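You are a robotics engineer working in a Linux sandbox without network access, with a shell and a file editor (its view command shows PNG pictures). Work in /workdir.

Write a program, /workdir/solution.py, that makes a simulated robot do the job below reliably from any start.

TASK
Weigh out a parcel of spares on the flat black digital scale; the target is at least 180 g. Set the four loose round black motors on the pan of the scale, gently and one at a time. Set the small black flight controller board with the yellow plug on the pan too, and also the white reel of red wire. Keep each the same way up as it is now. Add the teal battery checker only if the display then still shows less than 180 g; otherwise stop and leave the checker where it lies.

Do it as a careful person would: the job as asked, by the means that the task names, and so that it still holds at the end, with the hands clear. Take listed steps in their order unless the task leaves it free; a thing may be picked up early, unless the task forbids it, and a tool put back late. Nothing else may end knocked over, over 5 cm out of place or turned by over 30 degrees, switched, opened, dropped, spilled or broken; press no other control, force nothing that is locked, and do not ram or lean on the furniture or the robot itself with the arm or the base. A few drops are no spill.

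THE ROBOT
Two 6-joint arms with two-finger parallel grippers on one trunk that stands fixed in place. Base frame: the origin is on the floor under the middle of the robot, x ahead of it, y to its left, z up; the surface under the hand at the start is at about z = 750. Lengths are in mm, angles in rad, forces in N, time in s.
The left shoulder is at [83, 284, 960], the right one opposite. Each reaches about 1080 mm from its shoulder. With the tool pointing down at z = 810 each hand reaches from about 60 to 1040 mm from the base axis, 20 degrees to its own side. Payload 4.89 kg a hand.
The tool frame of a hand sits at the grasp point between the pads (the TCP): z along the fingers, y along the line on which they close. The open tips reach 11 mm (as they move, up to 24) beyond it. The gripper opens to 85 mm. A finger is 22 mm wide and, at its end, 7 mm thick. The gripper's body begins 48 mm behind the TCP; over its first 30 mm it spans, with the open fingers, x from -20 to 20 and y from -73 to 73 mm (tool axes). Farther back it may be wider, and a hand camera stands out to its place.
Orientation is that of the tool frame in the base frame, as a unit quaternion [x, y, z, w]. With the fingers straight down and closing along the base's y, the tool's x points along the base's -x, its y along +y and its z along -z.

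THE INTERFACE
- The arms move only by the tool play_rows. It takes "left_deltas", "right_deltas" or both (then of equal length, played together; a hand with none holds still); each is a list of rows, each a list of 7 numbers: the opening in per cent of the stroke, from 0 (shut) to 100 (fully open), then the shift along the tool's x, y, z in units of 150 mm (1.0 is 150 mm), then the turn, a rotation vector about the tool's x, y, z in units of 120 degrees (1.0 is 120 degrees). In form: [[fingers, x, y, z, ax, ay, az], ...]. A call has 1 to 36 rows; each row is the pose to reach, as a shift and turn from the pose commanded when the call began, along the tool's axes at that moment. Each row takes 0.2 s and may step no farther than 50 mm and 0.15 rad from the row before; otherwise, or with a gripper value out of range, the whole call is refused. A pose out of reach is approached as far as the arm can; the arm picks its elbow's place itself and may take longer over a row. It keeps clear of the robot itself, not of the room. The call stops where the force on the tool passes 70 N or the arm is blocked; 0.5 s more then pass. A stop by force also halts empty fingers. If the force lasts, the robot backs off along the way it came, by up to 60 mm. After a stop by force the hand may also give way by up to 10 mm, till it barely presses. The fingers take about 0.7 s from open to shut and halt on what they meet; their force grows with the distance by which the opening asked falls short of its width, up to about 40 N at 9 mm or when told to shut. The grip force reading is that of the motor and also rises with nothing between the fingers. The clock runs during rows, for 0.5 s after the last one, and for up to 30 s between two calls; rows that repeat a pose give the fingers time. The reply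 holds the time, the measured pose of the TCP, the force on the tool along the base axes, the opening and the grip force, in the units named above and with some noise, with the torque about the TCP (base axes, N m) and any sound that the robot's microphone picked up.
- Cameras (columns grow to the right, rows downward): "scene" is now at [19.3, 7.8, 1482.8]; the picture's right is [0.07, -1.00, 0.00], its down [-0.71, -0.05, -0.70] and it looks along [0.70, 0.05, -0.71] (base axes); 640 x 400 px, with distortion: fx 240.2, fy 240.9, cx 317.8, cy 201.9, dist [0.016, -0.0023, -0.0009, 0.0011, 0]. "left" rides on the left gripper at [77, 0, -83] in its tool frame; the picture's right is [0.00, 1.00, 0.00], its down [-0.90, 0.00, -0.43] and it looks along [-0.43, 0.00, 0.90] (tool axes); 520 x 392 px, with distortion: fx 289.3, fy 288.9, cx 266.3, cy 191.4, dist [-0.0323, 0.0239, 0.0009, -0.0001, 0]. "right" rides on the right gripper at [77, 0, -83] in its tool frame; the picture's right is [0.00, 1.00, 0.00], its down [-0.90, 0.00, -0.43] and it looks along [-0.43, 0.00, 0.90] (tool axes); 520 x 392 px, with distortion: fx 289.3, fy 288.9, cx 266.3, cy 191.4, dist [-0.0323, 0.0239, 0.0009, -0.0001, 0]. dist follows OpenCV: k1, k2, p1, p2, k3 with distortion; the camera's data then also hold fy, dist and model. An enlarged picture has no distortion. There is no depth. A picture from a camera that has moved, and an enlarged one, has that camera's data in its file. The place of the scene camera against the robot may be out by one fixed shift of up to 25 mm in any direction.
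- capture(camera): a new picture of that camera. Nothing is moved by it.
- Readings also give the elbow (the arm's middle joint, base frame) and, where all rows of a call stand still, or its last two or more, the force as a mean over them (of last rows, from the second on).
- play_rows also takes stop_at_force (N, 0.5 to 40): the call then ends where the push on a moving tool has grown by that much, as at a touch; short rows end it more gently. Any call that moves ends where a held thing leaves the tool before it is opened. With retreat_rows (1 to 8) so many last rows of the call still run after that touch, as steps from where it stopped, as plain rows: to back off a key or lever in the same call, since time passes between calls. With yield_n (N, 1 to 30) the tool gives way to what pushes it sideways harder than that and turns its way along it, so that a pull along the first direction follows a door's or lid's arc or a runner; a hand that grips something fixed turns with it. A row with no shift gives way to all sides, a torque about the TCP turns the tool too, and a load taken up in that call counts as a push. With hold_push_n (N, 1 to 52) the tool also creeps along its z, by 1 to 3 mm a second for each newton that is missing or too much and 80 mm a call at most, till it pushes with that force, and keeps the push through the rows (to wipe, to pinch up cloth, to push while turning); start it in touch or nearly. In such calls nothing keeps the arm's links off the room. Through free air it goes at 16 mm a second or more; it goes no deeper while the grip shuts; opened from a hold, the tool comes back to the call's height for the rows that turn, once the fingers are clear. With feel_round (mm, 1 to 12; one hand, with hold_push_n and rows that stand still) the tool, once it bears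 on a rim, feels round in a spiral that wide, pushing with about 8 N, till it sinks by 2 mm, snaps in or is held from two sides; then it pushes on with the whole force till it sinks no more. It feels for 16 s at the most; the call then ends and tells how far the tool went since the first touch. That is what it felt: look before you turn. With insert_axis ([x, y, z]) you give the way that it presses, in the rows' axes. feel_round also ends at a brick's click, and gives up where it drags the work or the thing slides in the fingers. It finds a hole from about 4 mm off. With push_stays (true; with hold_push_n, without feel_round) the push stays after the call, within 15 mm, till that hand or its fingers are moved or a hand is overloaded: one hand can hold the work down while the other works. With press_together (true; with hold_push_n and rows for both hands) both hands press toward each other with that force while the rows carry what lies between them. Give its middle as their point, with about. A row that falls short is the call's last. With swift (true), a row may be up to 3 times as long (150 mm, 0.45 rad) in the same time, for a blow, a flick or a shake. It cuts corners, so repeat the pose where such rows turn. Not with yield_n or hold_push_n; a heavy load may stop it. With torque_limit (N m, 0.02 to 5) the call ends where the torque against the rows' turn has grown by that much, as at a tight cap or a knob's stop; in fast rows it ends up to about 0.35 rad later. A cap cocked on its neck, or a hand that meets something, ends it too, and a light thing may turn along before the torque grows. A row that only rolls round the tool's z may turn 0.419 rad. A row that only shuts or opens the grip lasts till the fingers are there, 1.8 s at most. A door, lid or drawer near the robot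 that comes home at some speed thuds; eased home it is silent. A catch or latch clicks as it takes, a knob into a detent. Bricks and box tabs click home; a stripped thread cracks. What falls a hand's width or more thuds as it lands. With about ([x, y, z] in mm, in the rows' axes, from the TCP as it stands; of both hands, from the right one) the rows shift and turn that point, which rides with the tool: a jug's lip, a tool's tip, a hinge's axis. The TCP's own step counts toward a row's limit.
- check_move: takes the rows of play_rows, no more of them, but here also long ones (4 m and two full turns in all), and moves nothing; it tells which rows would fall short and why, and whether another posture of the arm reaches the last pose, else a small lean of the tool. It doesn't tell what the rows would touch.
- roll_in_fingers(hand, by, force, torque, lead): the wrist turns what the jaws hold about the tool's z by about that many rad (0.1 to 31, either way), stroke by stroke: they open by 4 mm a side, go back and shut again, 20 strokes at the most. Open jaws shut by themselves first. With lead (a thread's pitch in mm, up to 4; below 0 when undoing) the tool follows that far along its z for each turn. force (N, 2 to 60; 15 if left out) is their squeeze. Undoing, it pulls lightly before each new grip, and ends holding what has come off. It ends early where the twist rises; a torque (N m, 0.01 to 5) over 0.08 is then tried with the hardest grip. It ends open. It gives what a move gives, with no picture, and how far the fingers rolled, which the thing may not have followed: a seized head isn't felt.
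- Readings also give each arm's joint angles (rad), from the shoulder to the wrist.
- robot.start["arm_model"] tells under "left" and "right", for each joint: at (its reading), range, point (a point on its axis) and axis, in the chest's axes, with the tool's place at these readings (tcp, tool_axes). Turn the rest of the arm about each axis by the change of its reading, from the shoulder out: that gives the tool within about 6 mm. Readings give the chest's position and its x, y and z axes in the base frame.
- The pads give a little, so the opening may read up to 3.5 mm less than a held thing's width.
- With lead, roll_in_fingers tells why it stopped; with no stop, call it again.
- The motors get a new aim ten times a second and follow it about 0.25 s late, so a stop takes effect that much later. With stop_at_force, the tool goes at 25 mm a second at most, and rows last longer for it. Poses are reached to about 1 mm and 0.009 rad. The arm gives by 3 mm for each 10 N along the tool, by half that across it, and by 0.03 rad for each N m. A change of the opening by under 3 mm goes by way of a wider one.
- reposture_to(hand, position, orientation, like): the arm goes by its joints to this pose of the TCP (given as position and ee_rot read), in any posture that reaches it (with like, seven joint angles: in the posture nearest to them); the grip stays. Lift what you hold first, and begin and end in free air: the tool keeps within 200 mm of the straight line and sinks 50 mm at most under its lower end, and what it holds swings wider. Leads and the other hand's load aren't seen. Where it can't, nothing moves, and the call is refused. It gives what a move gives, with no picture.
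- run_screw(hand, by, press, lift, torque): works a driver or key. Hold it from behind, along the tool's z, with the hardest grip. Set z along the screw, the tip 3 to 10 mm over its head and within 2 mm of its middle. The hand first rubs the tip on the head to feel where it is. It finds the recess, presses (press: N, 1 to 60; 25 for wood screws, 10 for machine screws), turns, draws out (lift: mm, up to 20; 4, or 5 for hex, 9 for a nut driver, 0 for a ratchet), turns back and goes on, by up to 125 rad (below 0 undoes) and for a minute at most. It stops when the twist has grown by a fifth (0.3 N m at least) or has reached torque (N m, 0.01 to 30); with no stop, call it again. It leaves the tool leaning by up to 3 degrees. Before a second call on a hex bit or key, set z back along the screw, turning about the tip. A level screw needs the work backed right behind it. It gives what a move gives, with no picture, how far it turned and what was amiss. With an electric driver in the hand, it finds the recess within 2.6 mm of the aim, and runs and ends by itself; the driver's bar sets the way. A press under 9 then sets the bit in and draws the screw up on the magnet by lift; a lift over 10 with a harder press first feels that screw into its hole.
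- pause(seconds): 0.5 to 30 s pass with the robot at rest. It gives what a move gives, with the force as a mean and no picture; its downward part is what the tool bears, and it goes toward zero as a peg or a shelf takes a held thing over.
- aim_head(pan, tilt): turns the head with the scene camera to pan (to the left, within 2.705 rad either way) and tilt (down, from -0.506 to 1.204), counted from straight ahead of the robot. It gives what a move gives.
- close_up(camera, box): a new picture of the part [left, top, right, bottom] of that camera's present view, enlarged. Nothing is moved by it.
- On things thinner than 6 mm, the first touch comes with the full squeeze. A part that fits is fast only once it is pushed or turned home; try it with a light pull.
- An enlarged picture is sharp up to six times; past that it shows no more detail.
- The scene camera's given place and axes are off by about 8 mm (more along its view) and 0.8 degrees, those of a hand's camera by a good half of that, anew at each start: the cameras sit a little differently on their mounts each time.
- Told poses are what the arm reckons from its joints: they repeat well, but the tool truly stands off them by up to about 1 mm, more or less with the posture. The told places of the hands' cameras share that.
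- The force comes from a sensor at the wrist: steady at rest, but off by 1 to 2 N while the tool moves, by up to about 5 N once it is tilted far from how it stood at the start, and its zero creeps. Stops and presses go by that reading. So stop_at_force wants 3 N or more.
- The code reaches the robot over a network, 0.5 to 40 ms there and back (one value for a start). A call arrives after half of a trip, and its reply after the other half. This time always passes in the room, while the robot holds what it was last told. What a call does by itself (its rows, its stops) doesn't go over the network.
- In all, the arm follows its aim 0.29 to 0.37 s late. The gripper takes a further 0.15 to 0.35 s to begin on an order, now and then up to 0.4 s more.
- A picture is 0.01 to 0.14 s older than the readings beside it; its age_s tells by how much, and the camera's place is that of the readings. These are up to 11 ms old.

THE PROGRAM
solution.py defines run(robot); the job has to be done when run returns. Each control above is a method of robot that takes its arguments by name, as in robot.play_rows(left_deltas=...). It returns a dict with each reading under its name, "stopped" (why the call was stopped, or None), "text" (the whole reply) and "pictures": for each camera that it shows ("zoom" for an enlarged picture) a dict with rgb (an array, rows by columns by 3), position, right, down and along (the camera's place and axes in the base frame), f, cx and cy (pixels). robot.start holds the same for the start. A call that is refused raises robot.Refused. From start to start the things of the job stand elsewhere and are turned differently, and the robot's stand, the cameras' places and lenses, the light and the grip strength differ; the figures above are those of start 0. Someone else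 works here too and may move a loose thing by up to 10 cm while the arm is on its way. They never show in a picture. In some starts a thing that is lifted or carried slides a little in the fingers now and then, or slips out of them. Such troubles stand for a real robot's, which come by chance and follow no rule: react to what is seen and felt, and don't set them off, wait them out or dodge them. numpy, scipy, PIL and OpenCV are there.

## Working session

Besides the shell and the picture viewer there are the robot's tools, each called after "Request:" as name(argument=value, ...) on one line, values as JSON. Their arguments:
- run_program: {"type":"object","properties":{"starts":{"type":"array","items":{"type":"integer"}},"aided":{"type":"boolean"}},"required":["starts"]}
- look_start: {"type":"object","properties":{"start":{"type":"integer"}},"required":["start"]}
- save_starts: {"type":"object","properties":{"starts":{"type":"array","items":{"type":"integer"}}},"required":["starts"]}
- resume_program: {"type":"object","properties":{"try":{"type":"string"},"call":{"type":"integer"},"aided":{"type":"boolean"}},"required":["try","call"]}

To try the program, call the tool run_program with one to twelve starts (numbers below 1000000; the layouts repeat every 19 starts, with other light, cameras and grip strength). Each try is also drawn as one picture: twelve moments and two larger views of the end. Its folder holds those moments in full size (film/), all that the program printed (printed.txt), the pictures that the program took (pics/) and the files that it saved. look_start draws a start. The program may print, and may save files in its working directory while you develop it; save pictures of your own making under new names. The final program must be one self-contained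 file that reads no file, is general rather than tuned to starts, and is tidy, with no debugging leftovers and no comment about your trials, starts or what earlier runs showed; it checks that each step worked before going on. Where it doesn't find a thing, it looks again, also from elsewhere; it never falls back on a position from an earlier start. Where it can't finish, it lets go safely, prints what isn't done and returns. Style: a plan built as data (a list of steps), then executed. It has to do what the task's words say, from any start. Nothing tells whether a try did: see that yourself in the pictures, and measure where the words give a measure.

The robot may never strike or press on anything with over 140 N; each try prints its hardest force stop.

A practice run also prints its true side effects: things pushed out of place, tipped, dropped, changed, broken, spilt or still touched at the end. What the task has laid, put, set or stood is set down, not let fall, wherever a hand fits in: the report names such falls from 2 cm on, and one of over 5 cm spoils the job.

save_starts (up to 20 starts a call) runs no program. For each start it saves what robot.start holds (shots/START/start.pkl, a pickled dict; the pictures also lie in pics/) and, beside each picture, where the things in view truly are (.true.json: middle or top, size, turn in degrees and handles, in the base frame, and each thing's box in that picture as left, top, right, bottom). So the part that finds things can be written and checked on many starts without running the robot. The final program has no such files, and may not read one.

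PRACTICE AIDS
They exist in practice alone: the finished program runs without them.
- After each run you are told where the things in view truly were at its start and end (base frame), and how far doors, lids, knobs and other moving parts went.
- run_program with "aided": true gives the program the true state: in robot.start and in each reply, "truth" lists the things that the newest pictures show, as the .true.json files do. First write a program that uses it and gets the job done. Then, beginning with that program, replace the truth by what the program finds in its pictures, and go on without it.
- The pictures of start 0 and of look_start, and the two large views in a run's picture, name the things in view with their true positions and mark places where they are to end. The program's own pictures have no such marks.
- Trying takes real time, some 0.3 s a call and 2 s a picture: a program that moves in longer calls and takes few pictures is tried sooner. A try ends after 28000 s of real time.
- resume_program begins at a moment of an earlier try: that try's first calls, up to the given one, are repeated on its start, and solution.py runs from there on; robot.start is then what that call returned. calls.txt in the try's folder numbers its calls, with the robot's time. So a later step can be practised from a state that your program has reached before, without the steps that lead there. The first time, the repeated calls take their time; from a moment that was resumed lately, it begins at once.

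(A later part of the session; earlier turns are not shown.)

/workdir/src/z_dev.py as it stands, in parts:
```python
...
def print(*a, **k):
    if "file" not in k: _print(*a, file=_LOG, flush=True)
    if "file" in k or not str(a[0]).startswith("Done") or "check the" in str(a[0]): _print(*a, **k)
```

```bash
cd /workdir && cat src/g_job.py; cat src/z_dev.py; cat build.sh sumlog.sh ed.py
```

```text
# ---------------------------------------------------------------- the job

class Job:
    """What is known of the bench, and the steps that can be taken on it."""

    def __init__(self, robot):
        self.robot = robot
        self.arms = {side: Arm(robot, side) for side in ("left", "right")}
        self.arm = self.arms["left"]
        self.terrain = Terrain()
        self.overview = []       # the head camera's pictures
        self.hints = {}          # for each kind, places where they show one
        self.scouted = []        # places that have been looked at from both sides
        self.blocked = []        # grips on the way to which the fingers met something
        self.delivered = []      # kinds and places of the things that were set down on the pan
        self.last_place = None   # where the thing that is being fetched was last seen or held
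        self.scale = None
        self.load, self.grams = [], None
        self.weighed = False     # whether load and grams are up to date

    # -------- looking

    def survey(self):
        """Picture the whole bench with the head camera, the arms out of its way."""
        for arm in self.arms.values():
            arm.park()
        self.robot.aim_head(pan=0, tilt=0.98)
        whole = Picture(self.robot.capture(camera="scene")["pictures"]["scene"])
        parts = [whole.box_round(box(x, y, x + 330, y + 500), TABLE + 15) for x in (130, 450, 770) for y in (-580, -80)]
        zooms = [self.robot.close_up(camera="scene", box=part)["pictures"]["zoom"] for part in parts if part]
        self.overview, self.hints = [whole, *map(Picture, zooms)], {}

    def hints_for(self, kind):
        if kind not in self.hints:
            fits = best_first(fit for block in grid((620, -80), 320, 320).reshape(-1, 2)
                              for fit in search(self.overview, kind, block, 165))
            fits = [fit for fit in fits if fit.score > 0.8 * kind.likeness]
            if self.scale:
                fits = [fit for fit in fits if not within(self.scale.to_local(fit.xy), HOUSING, 25)]
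                fits.sort(key=lambda fit: distance(fit.xy, self.scale.xy) if fit.score > kind.likeness else np.inf)
            self.hints[kind] = [fit.xy for fit in fits]
        return self.hints[kind]

    def places_to_look(self, kind):
        """Where it was last, where the head camera saw or now sees one, then all over the bench."""
        if self.last_place is not None:
            yield self.last_place
            self.survey()
        for _ in range(2):
            hints = self.hints_for(kind)
            while hints:
                yield hints.pop(0)
            self.survey()
        for row, y in enumerate(range(280, -500, -185)):
            yield from (np.array([x, y]) for x in range(250, 1000, 180)[::(-1) ** row])

    def use(self, side):
        """Change to this arm; its camera is calibrated once the scale is known."""
        if side != self.arm.side:
            self.arm.park()
            self.arm = self.arms[side]
        if self.scale and self.arm.camera_error is None:
            self.calibrate()
        return self.arm

    def sides_for(self, xy):
        return ("left", "right") if xy[1] > -140 else ("right", "left")

    def calibrate(self):
        arm, centre, shots = self.arm, self.scale.xy * (1, 0.5), []
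        for roll, tilt in ((-80, 0), (0, -20), (80, 0), (0, 15)):
            if arm.go_to(viewpoint(centre, roll * part, tilt, 290 - 2.5 * tilt) for part in (1, 0.6)):
                shots.append(arm.look())
        arm.camera_error = camera_error(shots, centre)
        for shot in shots:
            shot.correct(arm.camera_error)
            self.terrain.carve(shot)

    def scout(self, xy):
        """Look across the way from a place to the scale from both sides, to learn how high things stand there."""
        for place in np.linspace(xy, self.scale.xy, 2 + int(distance(xy, self.scale.xy) // 200))[-2::-1]:
            if all(distance(place, done) > 110 for done in self.scouted):
                for roll in (-75, 75):
                    if self.arm.go_to(viewpoint(place, roll * part, -14, 300) for part in (1, 0.7, 0.4)):
                        self.terrain.carve(self.arm.look())
                self.scouted.append(place)

    def look_for(self, kind, xy):
        """The thing of this kind on the bench that is nearest to a place, as a hand camera sees it, or None."""
        arm = self.use(self.sides_for(xy)[0])
        if not arm.go_to(viewpoint(xy, roll, tilt) for tilt in (0, -20, 15, -35) for roll in (0, 40, -40)):
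            return None
        pictures = [arm.look()]
        if kind is MOTOR:
            pictures = arm.look_closer(pictures[0], xy + box(-130, -130, 130, 130), TABLE)
        found = [thing for thing in search(pictures, kind, xy, 150, tries=6) if thing.score > kind.likeness
                 and not (self.scale and within(self.scale.to_local(thing.xy), HOUSING))]
        if self.scale:
            self.terrain.doubt(pictures[0], xy, 100)
            self.terrain.carve(pictures[0])
        return min(found, key=lambda thing: distance(thing.xy, xy), default=None)

    def find(self, kind):
        for thing in self.load:
            if thing.kind is kind and thing not in self.parcel():
                return thing
        for place in self.places_to_look(kind):
            thing = self.look_for(kind, place)
            if thing and distance(thing.xy, place) > 50:
                thing = self.look_for(kind, thing.xy)
            if thing:
                return thing
        raise Lost(f"no {kind.name} is to be seen")

    def weigh(self):
        """Look at the scale: where it is, what stands on it and what it shows."""
        arm, count, grams = self.use(self.arm.side), len(self.load), self.grams
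        for roll, tilt in ((0, 0), (35, 5), (-35, -10)):
            if not arm.go_to([viewpoint(self.scale.xy, roll, tilt, 275)]):
                continue
            picture = arm.look()
            self.terrain.carve(picture)
            scale = refine([picture], self.scale)
            if scale.score < SCALE.likeness:
                self.scale = None
                self.scale = self.find(SCALE)
                continue
            self.scale = scale
            pictures = arm.look_closer(picture, scale.to_world(box(*HOUSING) * 1.1), scale.top)
            self.load = [thing for kind in (MOTOR, BOARD, REEL, CHECKER)
                         for thing in search(pictures, kind, scale.xy, 110, scale.top, 8 if kind is MOTOR else 3)
                         if thing.score > kind.likeness and within(scale.to_local(thing.xy), HOUSING)]
            window = scale.to_world(box(*np.add(DISPLAY, (-10, -10, 10, 10))))
            shown = read_display(arm.look_closer(picture, window, scale.top), scale)
            if shown is not None:
                self.grams, self.weighed = shown, True
                if grams is None or np.sign(shown - grams) == np.sign(len(self.load) - count):
                    break
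        if not self.weighed:
            raise Failed("the display cannot be read")

    def parcel(self):
        """The part of the load that was set down, not dropped, and that stands wholly on the pan."""
        on_pan = [thing for thing in self.load
                  if within(self.scale.to_local(thing.to_world(thing.kind.outline)), PAN, -6).all()]
        parcel = []
        for kind, xy in self.delivered:
            rest = [thing for thing in on_pan if thing.kind is kind and thing not in parcel]
            parcel += sorted(rest, key=lambda thing: distance(thing.xy, xy))[:1]
        return parcel

    def count(self, kind):
        return sum(thing.kind is kind for thing in self.parcel())

    # -------- handling

    def take(self, thing, plan):
        """Come down over the thing, check that it is still there, and shut the fingers on it."""
        arm, kind = self.arm, thing.kind
        arm.travel(plan.approach, kind.approach_opening)
        picture = arm.look()
        self.terrain.carve(picture)
        seen = refine([picture], thing)
        if seen.score < 0.8 * kind.likeness:
            raise Failed(f"the {kind.name} is no longer under the hand")
        grip = plan.grip + np.r_[seen.xy - thing.xy, 0, 0, 0]
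        arm.move(at_height(grip, arm.pose[2]))
        flat = kind.height < 10
        met = arm.lower(grip[2] + 5 * flat, speed=25, force=5)
        if flat and not met:
            rise = kind.band[0] + tip_reach(kind.width) - tip_reach(arm.opening)
            met = arm.lower(grip[2] - rise - 3, speed=4, force=3) and arm.pose[2] > grip[2]
            arm.move(at_height(grip, max(arm.pose[2] + rise, grip[2] - 1.5)))
        if met:
            self.blocked.append(grip)
            raise Failed(f"the fingers met something on their way down to the {kind.name}")
        arm.set_fingers(0)
        width = arm.reading("gripper_width")
        if abs(width - kind.width) > 4.5:
            arm.set_fingers(kind.approach_opening)
            raise Failed(f"the fingers shut to {width:.0f} mm, which is not the {kind.name}")

    def set_down(self, z):
        """Lower the held thing slowly until it is borne, which is expected at z; tells whether it was."""
        arm = self.arm
        if arm.pose[2] > z + 20:
            arm.move(at_height(arm.pose, z + 16), speed=80)
        touch = np.inf
        while arm.lower(z - 6, speed=4, force=3):
            if arm.pose[2] < z + 2.5 or arm.pose[2] > touch - 1.5:
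                return True
            touch = arm.pose[2]
        return False

    def let_go(self):
        arm = self.arm
        arm.set_fingers(min(arm.reading("gripper_width") + 9, OPEN))
        arm.move(at_height(arm.pose, arm.pose[2] + 40), speed=80)

    def transfer(self, kind):
        """Take one thing of this kind to the pan; one that cannot be set down there is put back."""
        thing = self.find(kind)
        self.last_place = thing.xy
        if thing.base == TABLE:
            self.scout(thing.xy)
        room = Room(self.terrain, self.scale, self.load, thing)
        plans = (plan_transfer(self.use(side), room, self.scale, thing, self.blocked) for side in self.sides_for(thing.xy))
        plan = next(filter(None, plans), None)
        if plan is None:
            raise Failed(f"neither arm has a way to take the {kind.name} to the pan")
        self.weighed = thing.base == TABLE
        self.take(thing, plan)
        self.weighed = False
        arm, passed = self.arm, [self.arm.pose]
        try:
            for pose in (at_height(arm.pose, plan.route[0][2]), *plan.route[1:]):
                arm.move(pose, speed=140)
                if not arm.holds():
                    raise Failed(f"the {kind.name} has slipped out")
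                passed.append(pose)
            if not self.set_down(plan.rest[2]):
                raise Failed("the pan was not felt")
        except Failed:
            if arm.holds():
                arm.move(*passed[:0:-1], speed=140)
                self.set_down(passed[0][2])
                self.let_go()
            self.last_place = arm.pose[:2]
            raise
        self.delivered.append((kind, plan.rest[:2]))
        self.let_go()

    def withdraw(self):
        """Set down whatever is still held and take the hands clear."""
        if self.arm.holds():
            self.arm.lower(TABLE + 10, speed=10, force=3)
            self.let_go()
        for arm in self.arms.values():
            arm.park()

    # -------- steps

    def find_scale(self):
        self.survey()
        self.scale = self.find(SCALE)
        self.weigh()

    def put_on(self, kind, count=1):
        """See to it that `count` things of this kind stand on the pan."""
        if not self.weighed:
            self.weigh()
        if self.count(kind) < count:
            before = self.grams
            self.transfer(kind)
            self.weigh()
            if self.count(kind) < count or self.grams < before:
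                raise Failed(f"the {kind.name} is not seen on the pan, and the display shows {self.grams} g")
        self.last_place = None

    def top_up(self):
        if not self.weighed:
            self.weigh()
        if self.grams < TARGET_GRAMS:
            self.put_on(CHECKER)

    def confirm(self):
        """Read the scale once more, and make up for anything that has left the pan."""
        self.weighed = False
        for kind, count in ((MOTOR, 4), (BOARD, 1), (REEL, 1)):
            self.put_on(kind, count)
        if self.grams < TARGET_GRAMS:
            raise Failed(f"the display shows only {self.grams} g")


@dataclass(frozen=True)
class Step:
    aim: str
    action: object
    arguments: tuple = ()


PLAN = [
    Step("find and read the scale", Job.find_scale),
    *(Step(f"set motor {count} of 4 on the pan", Job.put_on, (MOTOR, count)) for count in range(1, 5)),
    Step("set the flight controller board on the pan", Job.put_on, (BOARD,)),
    Step("set the reel of red wire on the pan", Job.put_on, (REEL,)),
    Step(f"add the battery checker only if the display shows less than {TARGET_GRAMS} g", Job.top_up),
    Step("check the parcel", Job.confirm),
]


def carry_out(step, job):
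    """Try a step until it has worked; tells whether it has."""
    for _ in range(ATTEMPTS):
        try:
            step.action(job, *step.arguments)
        except Failed as failure:
            print(f"Trouble ({step.aim}): {failure}.")
            if isinstance(failure, Lost) or job.arm.holds():
                break
        else:
            print(f"Done: {step.aim}; {job.grams} g.")
            return True
    return False


def run(robot):
    job, left = Job(robot), list(PLAN)
    while left and carry_out(left[0], job):
        left.pop(0)
    try:
        job.withdraw()
    except Failed as failure:
        print(f"Not done: take the hands clear ({failure}).")
    for step in left:
        print(f"Not done: {step.aim}.")


# ---- development logging
import time as _time, pickle as _pickle
_LOG = open("log.txt", "w")
_N = [0]
def _log(*a): print(*a, file=_LOG, flush=True)
def _fmt(t): return "%s(%.1f,%.1f,y%.0f,s%.2f)" % (t.kind.name[:5], *t.xy, t.yaw, t.score)
_play = Arm.play
def play(self, poses, **o):
    r = _play(self, poses, **o)
    txt = self.reply.get("text", "")
    _log("  play", self.side[0], "t%.0f" % self.reply["clock"], np.round(poses[-1], 1).tolist(), self.reading("position").tolist(), "w", self.reading("gripper_width"), "F", self.reading("contact_force").tolist(), (r or "")[:110] if not (r and "as much" in r) else "TOUCH", [l for l in txt.split("\n") if "sound" in l.lower() or "microph" in l.lower()] or "")
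    return r
Arm.play = play
_search = search
def search(pictures, kind, centre, half, base=TABLE, tries=4):
    t = _time.process_time(); r = _search(pictures, kind, centre, half, base, tries)
    if half != 165 and base == TABLE: _log(" search", *map(_fmt, [t for t in r if t.score > 0.5 * kind.likeness]))
    if base != TABLE:
        for t in r:
            if 0.7 * kind.likeness < t.score < 1.25 * kind.likeness: _log(" MARGINAL on pan", _fmt(t))
    return r
_bf = Job.hints_for
def hints_for(self, kind):
    new = kind not in self.hints; r = _bf(self, kind)
    if new: _log(" hints", kind.name, np.round(r).tolist())
    return r
Job.hints_for = hints_for
_take = Job.take
def take(self, thing, plan):
    global refine
    keep = refine
    def noisy(p, g):
        r = keep(p, g); _log(" low", _fmt(g), _fmt(r)); return r
    refine = noisy
    try: return _take(self, thing, plan)
    finally: refine = keep
Job.take = take
_weigh = Job.weigh
def weigh(self):
    _weigh(self); _log("WEIGH", self.grams, _fmt(self.scale), [(t.kind.name[:5], np.round(self.scale.to_local(t.xy)).tolist(), round(t.score, 2)) for t in self.load])
Job.weigh = weigh
_rd = read_display
def read_display(pictures, scale):
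    g = glyphs(pictures, scale); r = _rd(pictures, scale)
    if r is None or min(max(correlation(s, d, np.ones(d.shape)).item() for d in DIGITS) for s in g[:-1]) < 0.9: _log(" display", r, [np.round(np.sort([correlation(s, d, np.ones(d.shape)).item() for d in DIGITS])[-2:], 2).tolist() for s in g])
    _pickle.dump((r, g), open("glyphs.pkl", "ab"))
    return r
_reaches = Arm.reaches
_CH = [0]
def reaches(self, goals):
    _CH[0] += 1; return _reaches(self, goals)
Arm.reaches = reaches
_pt = plan_transfer
def plan_transfer(arm, room, scale, thing, blocked):
    t, c = _time.process_time(), _CH[0]
    p = _pt(arm, room, scale, thing, blocked)
    _log("PLAN", arm.side, _fmt(thing), "%.1fs" % (_time.process_time() - t), _CH[0] - c, "checks", p and (np.round(p.grip).tolist(), np.round(p.route[1]).tolist(), np.round(p.rest).tolist(), "lift", round(p.route[0][2] - p.grip[2])))
    h = (room.gaps == 0).sum(0) * room.STEP
    im = cv2.applyColorMap(np.clip(h * 3.2, 0, 255).astype(np.uint8), cv2.COLORMAP_JET); im[h == 0] = 255; im[(room.hazards > 1) & (h == 0)] = 190
    im = cv2.resize(im, None, fx=2, fy=2, interpolation=cv2.INTER_NEAREST)
    if p:
        under, hand = carried_points(thing, p.grip)
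        way = [p.grip, p.route[1], p.rest]
        for a, b in zip(way, way[1:]):
            for q in np.linspace(a, b, 5):
                cv2.polylines(im, [room.index(q[:2] + turned(under[:, :2], q[3] - p.grip[3])) * 2], True, (0, 0, 0), 1)
        for q in (p.grip, p.rest):
            for k in (0, 1): cv2.fillConvexPoly(im, cv2.convexHull(room.index(q[:2] + turned(hand[12 * k:12 * k + 6, :2], q[3] - p.grip[3])) * 2), (255, 0, 255))
    _N[0] += 1; cv2.imwrite("plan%02d.png" % _N[0], im[120:880, 200:960].transpose(1, 0, 2)[::-1, ::-1])
    return p
_print = print
def print(*a, **k):
    if "file" not in k: _print(*a, file=_LOG, flush=True)
    if "file" in k or not str(a[0]).startswith("Done") or "check the" in str(a[0]): _print(*a, **k)
# build.sh [dev]
cat src/[a-y]_*.py > vis.py
if [ "$1" = dev ]; then cat vis.py src/z_dev.py > solution.py; else cp vis.py solution.py; fi
for d in "$@"; do echo "== $d"; grep -E "PLAN|Trouble|MARG|display |Not done" $d/log.txt | grep -v "^Done" | grep -vE "PLAN .* 2 checks .*, 0.0\], 'lift', 34\)" | sed 's/\.0\b//g' | cut -c1-190; grep WEIGH $d/log.txt | tail -1| sed 's/\.0\b//g' | cut -c1-250; done
def sub(fn,*pairs):
    fn='/workdir/src/'+fn
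    s=open(fn).read()
    for a,b in pairs:
        assert s.count(a)==1,(fn,a,s.count(a))
        s=s.replace(a,b)
    open(fn,'w').write(s)
```

```bash
cd /workdir && ls runs; sh sumlog.sh runs/009_start23 runs/009_start25 | head -60; ls runs/009_start23 | head -40; cat mont.py
```

```text
002_start0
003_start0
004_start0
005_start1
005_start13
005_start15
005_start3
006_start15
007_start13
008_start15
008_start3
008_start5
009_start19
009_start20
009_start21
009_start23
009_start25
009_start26
009_start27
009_start28
== runs/009_start23
Trouble (set motor 3 of 4 on the pan): the right arm was stopped: stopped in row 10 (right hand): the held thing left the tool; the commanded pose is now the measured one.
PLAN left motor(251.9,-60.4,y17,s0.59) 1.8s 2 checks ([257, -60, 781, 0, 15], [472, 202, 815, 0, 15], [487, 214, 799, -30, 15], 'lift', 34)
Trouble (set motor 4 of 4 on the pan): the fingers shut to 0 mm, which is not the motor.
Trouble (set motor 4 of 4 on the pan): the motor has slipped out.
Trouble (set motor 4 of 4 on the pan): the left arm was stopped: stopped in row 1 (left hand): the held thing left the tool; the commanded pose is now the measured one.
PLAN left fligh(949.5,115.2,y197,s0.71) 1.4s 5 checks ([950, 115, 777, 152, 25], [770, 40, 821, 152, 25], [589, 165, 795, 142, 25], 'lift', 44)
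PLAN right wire (397.2,-368.8,y0,s0.87) 7.4s 154 checks None
PLAN left wire (397.2,-368.8,y0,s0.87) 3.2s 198 checks None
Trouble (set the reel of red wire on the pan): neither arm has a way to take the wire reel to the pan.
PLAN right wire (397.4,-368.2,y0,s0.90) 9.1s 143 checks None
PLAN left wire (397.4,-368.2,y0,s0.90) 3.6s 198 checks None
Trouble (set the reel of red wire on the pan): neither arm has a way to take the wire reel to the pan.
PLAN right wire (397.4,-368.6,y0,s0.90) 8.9s 143 checks None
PLAN left wire (397.4,-368.6,y0,s0.90) 3.5s 198 checks None
Trouble (set the reel of red wire on the pan): neither arm has a way to take the wire reel to the pan.
PLAN right wire (397.2,-368.4,y0,s0.90) 8.4s 143 checks None
PLAN left wire (397.2,-368.4,y0,s0.90) 3.5s 198 checks None
Trouble (set the reel of red wire on the pan): neither arm has a way to take the wire reel to the pan.
PLAN right wire (397.4,-368.2,y0,s0.90) 9.7s 143 checks None
PLAN left wire (397.4,-368.2,y0,s0.90) 3.5s 198 checks None
Trouble (set the reel of red wire on the pan): neither arm has a way to take the wire reel to the pan.
PLAN right wire (397.2,-368.2,y0,s0.90) 8.6s 143 checks None
PLAN left wire (397.2,-368.2,y0,s0.90) 3.2s 198 checks None
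Trouble (set the reel of red wire on the pan): neither arm has a way to take the wire reel to the pan.
PLAN right wire (397.6,-368.4,y0,s0.89) 9.0s 143 checks None
PLAN left wire (397.6,-368.4,y0,s0.89) 3.2s 198 checks None
Trouble (set the reel of red wire on the pan): neither arm has a way to take the wire reel to the pan.
PLAN right wire (397.2,-368.4,y0,s0.90) 9.1s 143 checks None
PLAN left wire (397.2,-368.4,y0,s0.90) 3.6s 198 checks None
Trouble (set the reel of red wire on the pan): neither arm has a way to take the wire reel to the pan.
Not done: set the reel of red wire on the pan.
Not done: add the battery checker only if the display shows less than 180 g.
Not done: check the parcel.
WEIGH 137 scale(540,146.7,y0,s0.83) [('motor', [-57, 70], 0.65), ('motor', [-17, 72], 0.59), ('motor', [56, 70], 0.58), ('motor', [19, 70], 0.57), ('fligh', [50, 19], 0.75)]
== runs/009_start25
Trouble (set motor 3 of 4 on the pan): the left arm was stopped: the arm fell short.
Trouble (set motor 3 of 4 on the pan): the left arm was stopped: the arm fell short.
Trouble (set motor 3 of 4 on the pan): the left arm was stopped: the arm fell short.
Trouble (set motor 3 of 4 on the pan): the left arm was stopped: the arm fell short.
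Trouble (set motor 3 of 4 on the pan): the left arm was stopped: the arm fell short.
Trouble (set motor 3 of 4 on the pan): the left arm was stopped: the arm fell short.
Trouble (set motor 3 of 4 on the pan): the left arm was stopped: the arm fell short.
Trouble (set motor 3 of 4 on the pan): the left arm was stopped: the arm fell short.
Not done: set motor 3 of 4 on the pan.
Not done: set motor 4 of 4 on the pan.
Not done: set the flight controller board on the pan.
Not done: set the reel of red wire on the pan.
Not done: add the battery checker only if the display shows less than 180 g.
Not done: check the parcel.
WEIGH 62 scale(491,97.3,y0,s0.78) [('motor', [18, 72], 0.58), ('motor', [56, 72], 0.56)]
calls.txt
film
film.png
glyphs.pkl
log.txt
pics
plan01.png
plan02.png
plan03.png
plan04.png
plan05.png
plan06.png
plan07.png
plan08.png
plan09.png
plan10.png
plan11.png
plan12.png
plan13.png
plan14.png
plan15.png
plan16.png
plan17.png
plan18.png
plan19.png
plan20.png
plan21.png
plan22.png
plan23.png
plan24.png
printed.txt
solution.py
import sys,cv2,numpy as np,glob
def mont(files,out,cols=3,w=640,h=400):
    ims=[]
    for f in files:
        im=cv2.imread(f) if isinstance(f,str) else f
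        s=min(w/im.shape[1],h/im.shape[0]); im=cv2.resize(im,None,fx=s,fy=s,interpolation=cv2.INTER_AREA if s<1 else cv2.INTER_CUBIC)
        c=np.zeros((h,w,3),np.uint8); c[:im.shape[0],:im.shape[1]]=im[:h,:w]
        if isinstance(f,str): cv2.putText(c,'/'.join(f.split('/')[-3::2])[:-4],(4,14),0,.45,(0,255,255),1)
        ims.append(c)
    while len(ims)%cols: ims.append(np.zeros((h,w,3),np.uint8))
    cv2.imwrite(out,np.vstack([np.hstack(ims[i:i+cols]) for i in range(0,len(ims),cols)]))
if __name__=='__main__':
    cols,w,h=map(int,sys.argv[1].split(','))
    mont(sys.argv[2:],'view/m.png',cols,w,h)
```

```bash
cd /workdir && ls runs/009_start23/pics | tail -12; grep -n "check_move" runs/009_start23/calls.txt | sed -n '30,34p' | cut -c1-300; grep -vn "check_move" runs/009_start23/calls.txt | awk 'NR>270 && NR<330' | cut -c1-140 | head -70; python3 mont.py 2,760,760 runs/009_start23/plan09.png runs/009_start23/film/$(ls runs/009_start23/film | tail -1)
```

```text
321_zoom.json
321_zoom.png
322_zoom.json
322_zoom.png
327_right.json
327_right.png
331_right.json
331_right.png
334_right.json
334_right.png
692_right.json
692_right.png
119:119 202.0 s check_move
127:127 216.8 s check_move
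133:133 225.7 s check_move
135:135 229.9 s check_move
139:139 235.3 s check_move
```

View /workdir/view/m.png

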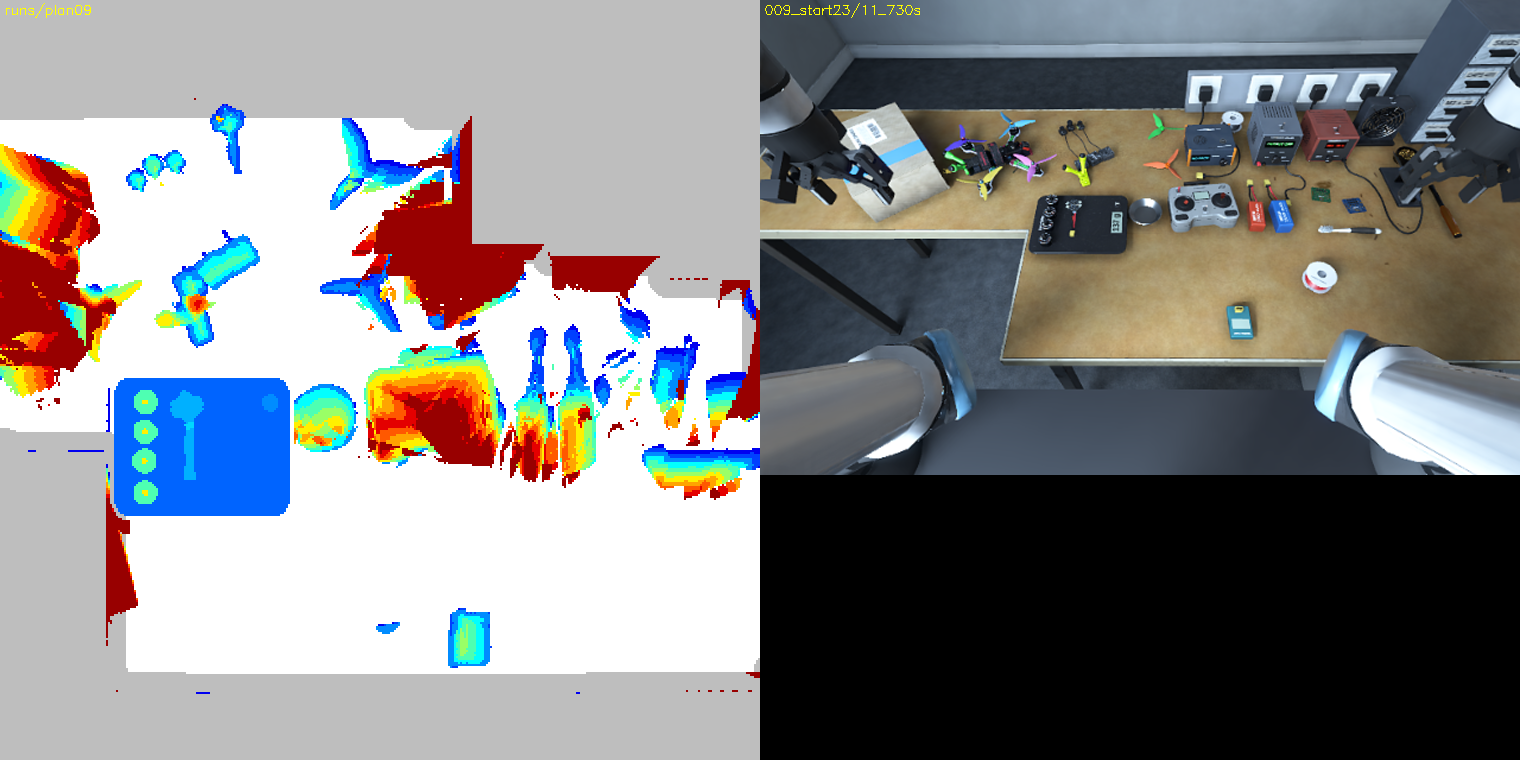

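```bash
cd /workdir && ls runs/009_start23/pics | grep png | tail -16; python3 - <<'E'
import json,glob
f=sorted(glob.glob('shots/4/**/*scene*.true.json',recursive=True))[0]
d=json.load(open(f))
for t in (d if isinstance(d,list) else d.get('things',d)):
    s=json.dumps(t)
    if any(k in s for k in ('scale','reel','board','checker','pan')): print(s[:420])
E
```

```text
271_left.png
274_left.png
2773_right.png
277_left.png
280_left.png
284_left.png
287_left.png
294_left.png
303_left.png
320_left.png
321_zoom.png
322_zoom.png
327_right.png
331_right.png
334_right.png
692_right.png
{"name": "wire reel", "centre": [397.0, -369.0, 764.0], "size": [60.0, 58.0, 28.0], "yaw": -125.0, "tilt": 0, "foot_top_z": [750.0, 778.0], "box": [370, 147, 391, 169]}
{"name": "digital scale pan", "top": [540.0, 165.0, 768.0], "size": [146.0, 140.0], "yaw": 0.0}
{"name": "flight controller board", "centre": [936.0, 115.0, 754.0], "size": [54.0, 48.0, 8.0], "yaw": -30.0, "tilt": 0, "foot_top_z": [750.0, 758.0], "box": [192, 75, 203, 87]}
{"name": "digital scale", "centre": [540.0, 147.0, 759.0], "size": [170.0, 220.0, 18.0], "yaw": 0.0, "tilt": 0, "foot_top_z": [750.0, 768.0], "box": [164, 137, 245, 199]}
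{"name": "digital scale tare button", "centre": [595.0, 61.0, 769.0], "handles": [[595.0, 61.0, 771.0]], "moves": "slides", "axis": [0.0, 0.0, -1.0], "now": -0.0, "shut_open": [0.0, 2.0], "box": [225, 142, 232, 147]}
```

View /workdir/runs/009_start23/pics/321_zoom.png

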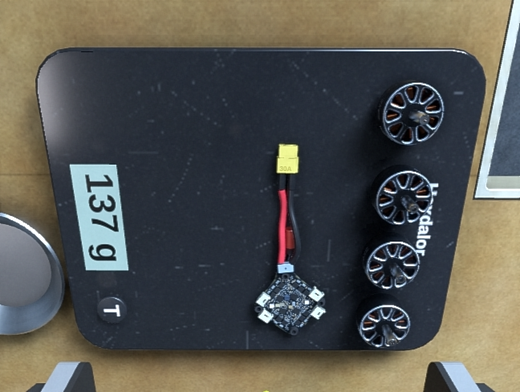

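```bash
cd /workdir && grep -n -B8 -m2 "Trouble" runs/009_start25/log.txt | cut -c1-200; grep -n -B6 -A8 "has slipped out" runs/009_start23/log.txt | cut -c1-260; python3 - <<'E'
import json,glob
for s in range(19):
    f=sorted(glob.glob('shots/%d/**/*scene*.true.json'%s,recursive=True))[0]
    d=json.load(open(f))
    o=[]
    for t in (d if isinstance(d,list) else d.get('things',d)):
        n=t['name']
        if n in('wire reel','flight controller board','digital scale') or 'checker' in n or n.startswith('motor') or 'loose' in n or 'brushless' in n: o.append('%s(%d,%d)'%(n[:3],*t['centre'][:2]))
    print(s,*o)
E
```

```text
54-  play l t173 [508.7, 168.7, 920.0, 20.0, 0.0] [508.5, 168.9, 919.7] w 36.5 F [0.0, 1.0, -0.6]  
55-  play l t175 [485.2, 97.7, 929.4, 0.0, 0.0] [485.3, 97.8, 929.0] w 85.1 F [0.6, 0.8, -0.2]  
56-WEIGH 62 scale(491.0,97.3,y0,s0.78) [('motor', [18.0, 72.0], 0.58), ('motor', [56.0, 72.0], 0.56)]
57-Done: set motor 2 of 4 on the pan; 62 g.
58-  play l t183 [217.2, 182.1, 938.9, 0.0, 0.0] [217.2, 182.9, 938.4] w 85.1 F [0.0, 1.3, 0.1]  
59- search motor(217.8,172.2,y1,s0.63)
60-  play l t188 [201.8, 231.8, 944.0, -75.0, -14.0] [201.9, 230.8, 943.2] w 85.1 F [0.5, 1.5, -0.5]  
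61-  play l t194 [201.8, 112.5, 944.0, 75.0, -14.0] [206.9, 111.6, 943.0] w 85.1 F [0.5, 0.2, 0.5] the arm fell short 
62:Trouble (set motor 3 of 4 on the pan): the left arm was stopped: the arm fell short.
63-  play l t197 [209.3, 172.2, 938.9, 0.0, 0.0] [209.0, 172.4, 938.6] w 85.1 F [0.1, 0.5, 0.0]  
64- search motor(217.7,172.3,y1,s0.62)
65-  play l t203 [201.7, 232.0, 944.0, -75.0, -14.0] [201.7, 230.0, 943.3] w 85.1 F [0.6, 1.2, -0.2]  
66-  play l t208 [201.7, 112.6, 944.0, 75.0, -14.0] [206.7, 110.9, 942.7] w 85.1 F [0.4, 1.3, 0.1] the arm fell short 
67:Trouble (set motor 3 of 4 on the pan): the left arm was stopped: the arm fell short.
117-  play l t317 [323.8, -84.8, 823.5, -40.0, 0.0] [322.1, -84.5, 822.6] w 44.7 F [0.1, -0.3, 0.4]  
118- low motor(323.8,-84.8,y10,s0.57) motor(323.6,-84.7,y10,s0.55)
119-  play l t319 [323.6, -84.7, 823.5, -40.0, 0.0] [322.2, -84.5, 822.7] w 44.7 F [0.0, 0.1, 0.5]  
120-  play l t321 [323.6, -84.7, 778.5, -40.0, 0.0] [322.3, -84.3, 777.9] w 44.7 F [-0.2, 0.4, 1.1]  
121-  play l t323 [323.6, -84.7, 778.5, -40.0, 0.0] [322.3, -84.4, 778.0] w 27.9 F [-0.2, 0.4, 1.0]  
122-  play l t325 [323.6, -84.7, 812.5, -40.0, 0.0] [322.1, -84.1, 811.8] w 0.0 F [-0.5, 0.3, 0.7]  
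123:Trouble (set motor 4 of 4 on the pan): the motor has slipped out.
124-  play l t326 [323.6, -84.7, 920.0, -40.0, 0.0] [322.3, -84.2, 811.8] w 0.0 F [0.0, 0.1, 0.7] stopped in row 1 (left hand): the held thing left the tool; the commanded pose is now the measured one 
125-Trouble (set motor 4 of 4 on the pan): the left arm was stopped: stopped in row 1 (left hand): the held thing left the tool; the commanded pose is now the measured one.
126-  play l t328 [322.3, -84.2, 920.0, -39.9, 0.0] [321.5, -83.9, 920.0] w 0.0 F [-0.2, 0.4, 0.5]  
127-  play l t331 [534.2, 146.0, 929.4, 0.0, 0.0] [534.2, 146.6, 928.5] w 85.2 F [-0.6, -0.1, 1.0]  
128-WEIGH 93 scale(540.0,146.3,y0,s0.82) [('motor', [-17.0, 72.0], 0.59), ('motor', [19.0, 70.0], 0.57), ('motor', [56.0, 70.0], 0.56)]
129-  play l t339 [315.1, -84.7, 938.9, 0.0, 0.0] [315.1, -84.8, 938.5] w 85.2 F [0.0, 0.3, 0.9]  
130- search motor(322.9,-85.6,y2,s0.57)
131-PLAN left motor(322.9,-85.6,y2,s0.57) 1.6s 2 checks ([323.0, -86.0, 778.0, -20.0, 0.0], [403.0, 66.0, 812.0, -20.0, 0.0], [483.0, 217.0, 796.0, -30.0, 0.0], 'lift', 34)
0 wir(345,-279) fli(897,125)
1 wir(453,-178) fli(924,98)
2 wir(410,-177) fli(689,13)
3 wir(361,-376) fli(1009,120)
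4 wir(397,-369) fli(936,115) dig(540,147)
5 wir(295,-266) fli(892,69)
6 wir(410,-386) fli(850,16)
7 wir(421,-131) fli(899,87)
8 wir(336,-263) fli(962,128) dig(590,197)
9 wir(328,-363) fli(931,116)
10 wir(362,-355) fli(952,100)
11 wir(408,-306) fli(916,105)
12 wir(338,-186) fli(893,165)
13 wir(257,-271) fli(937,172)
14 wir(446,-211) fli(988,117)
15 wir(322,-407) fli(916,186)
16 wir(399,-338) fli(905,43)
17 wir(456,-240) fli(906,47) dig(540,97)
18 wir(349,-342) fli(954,118)
```

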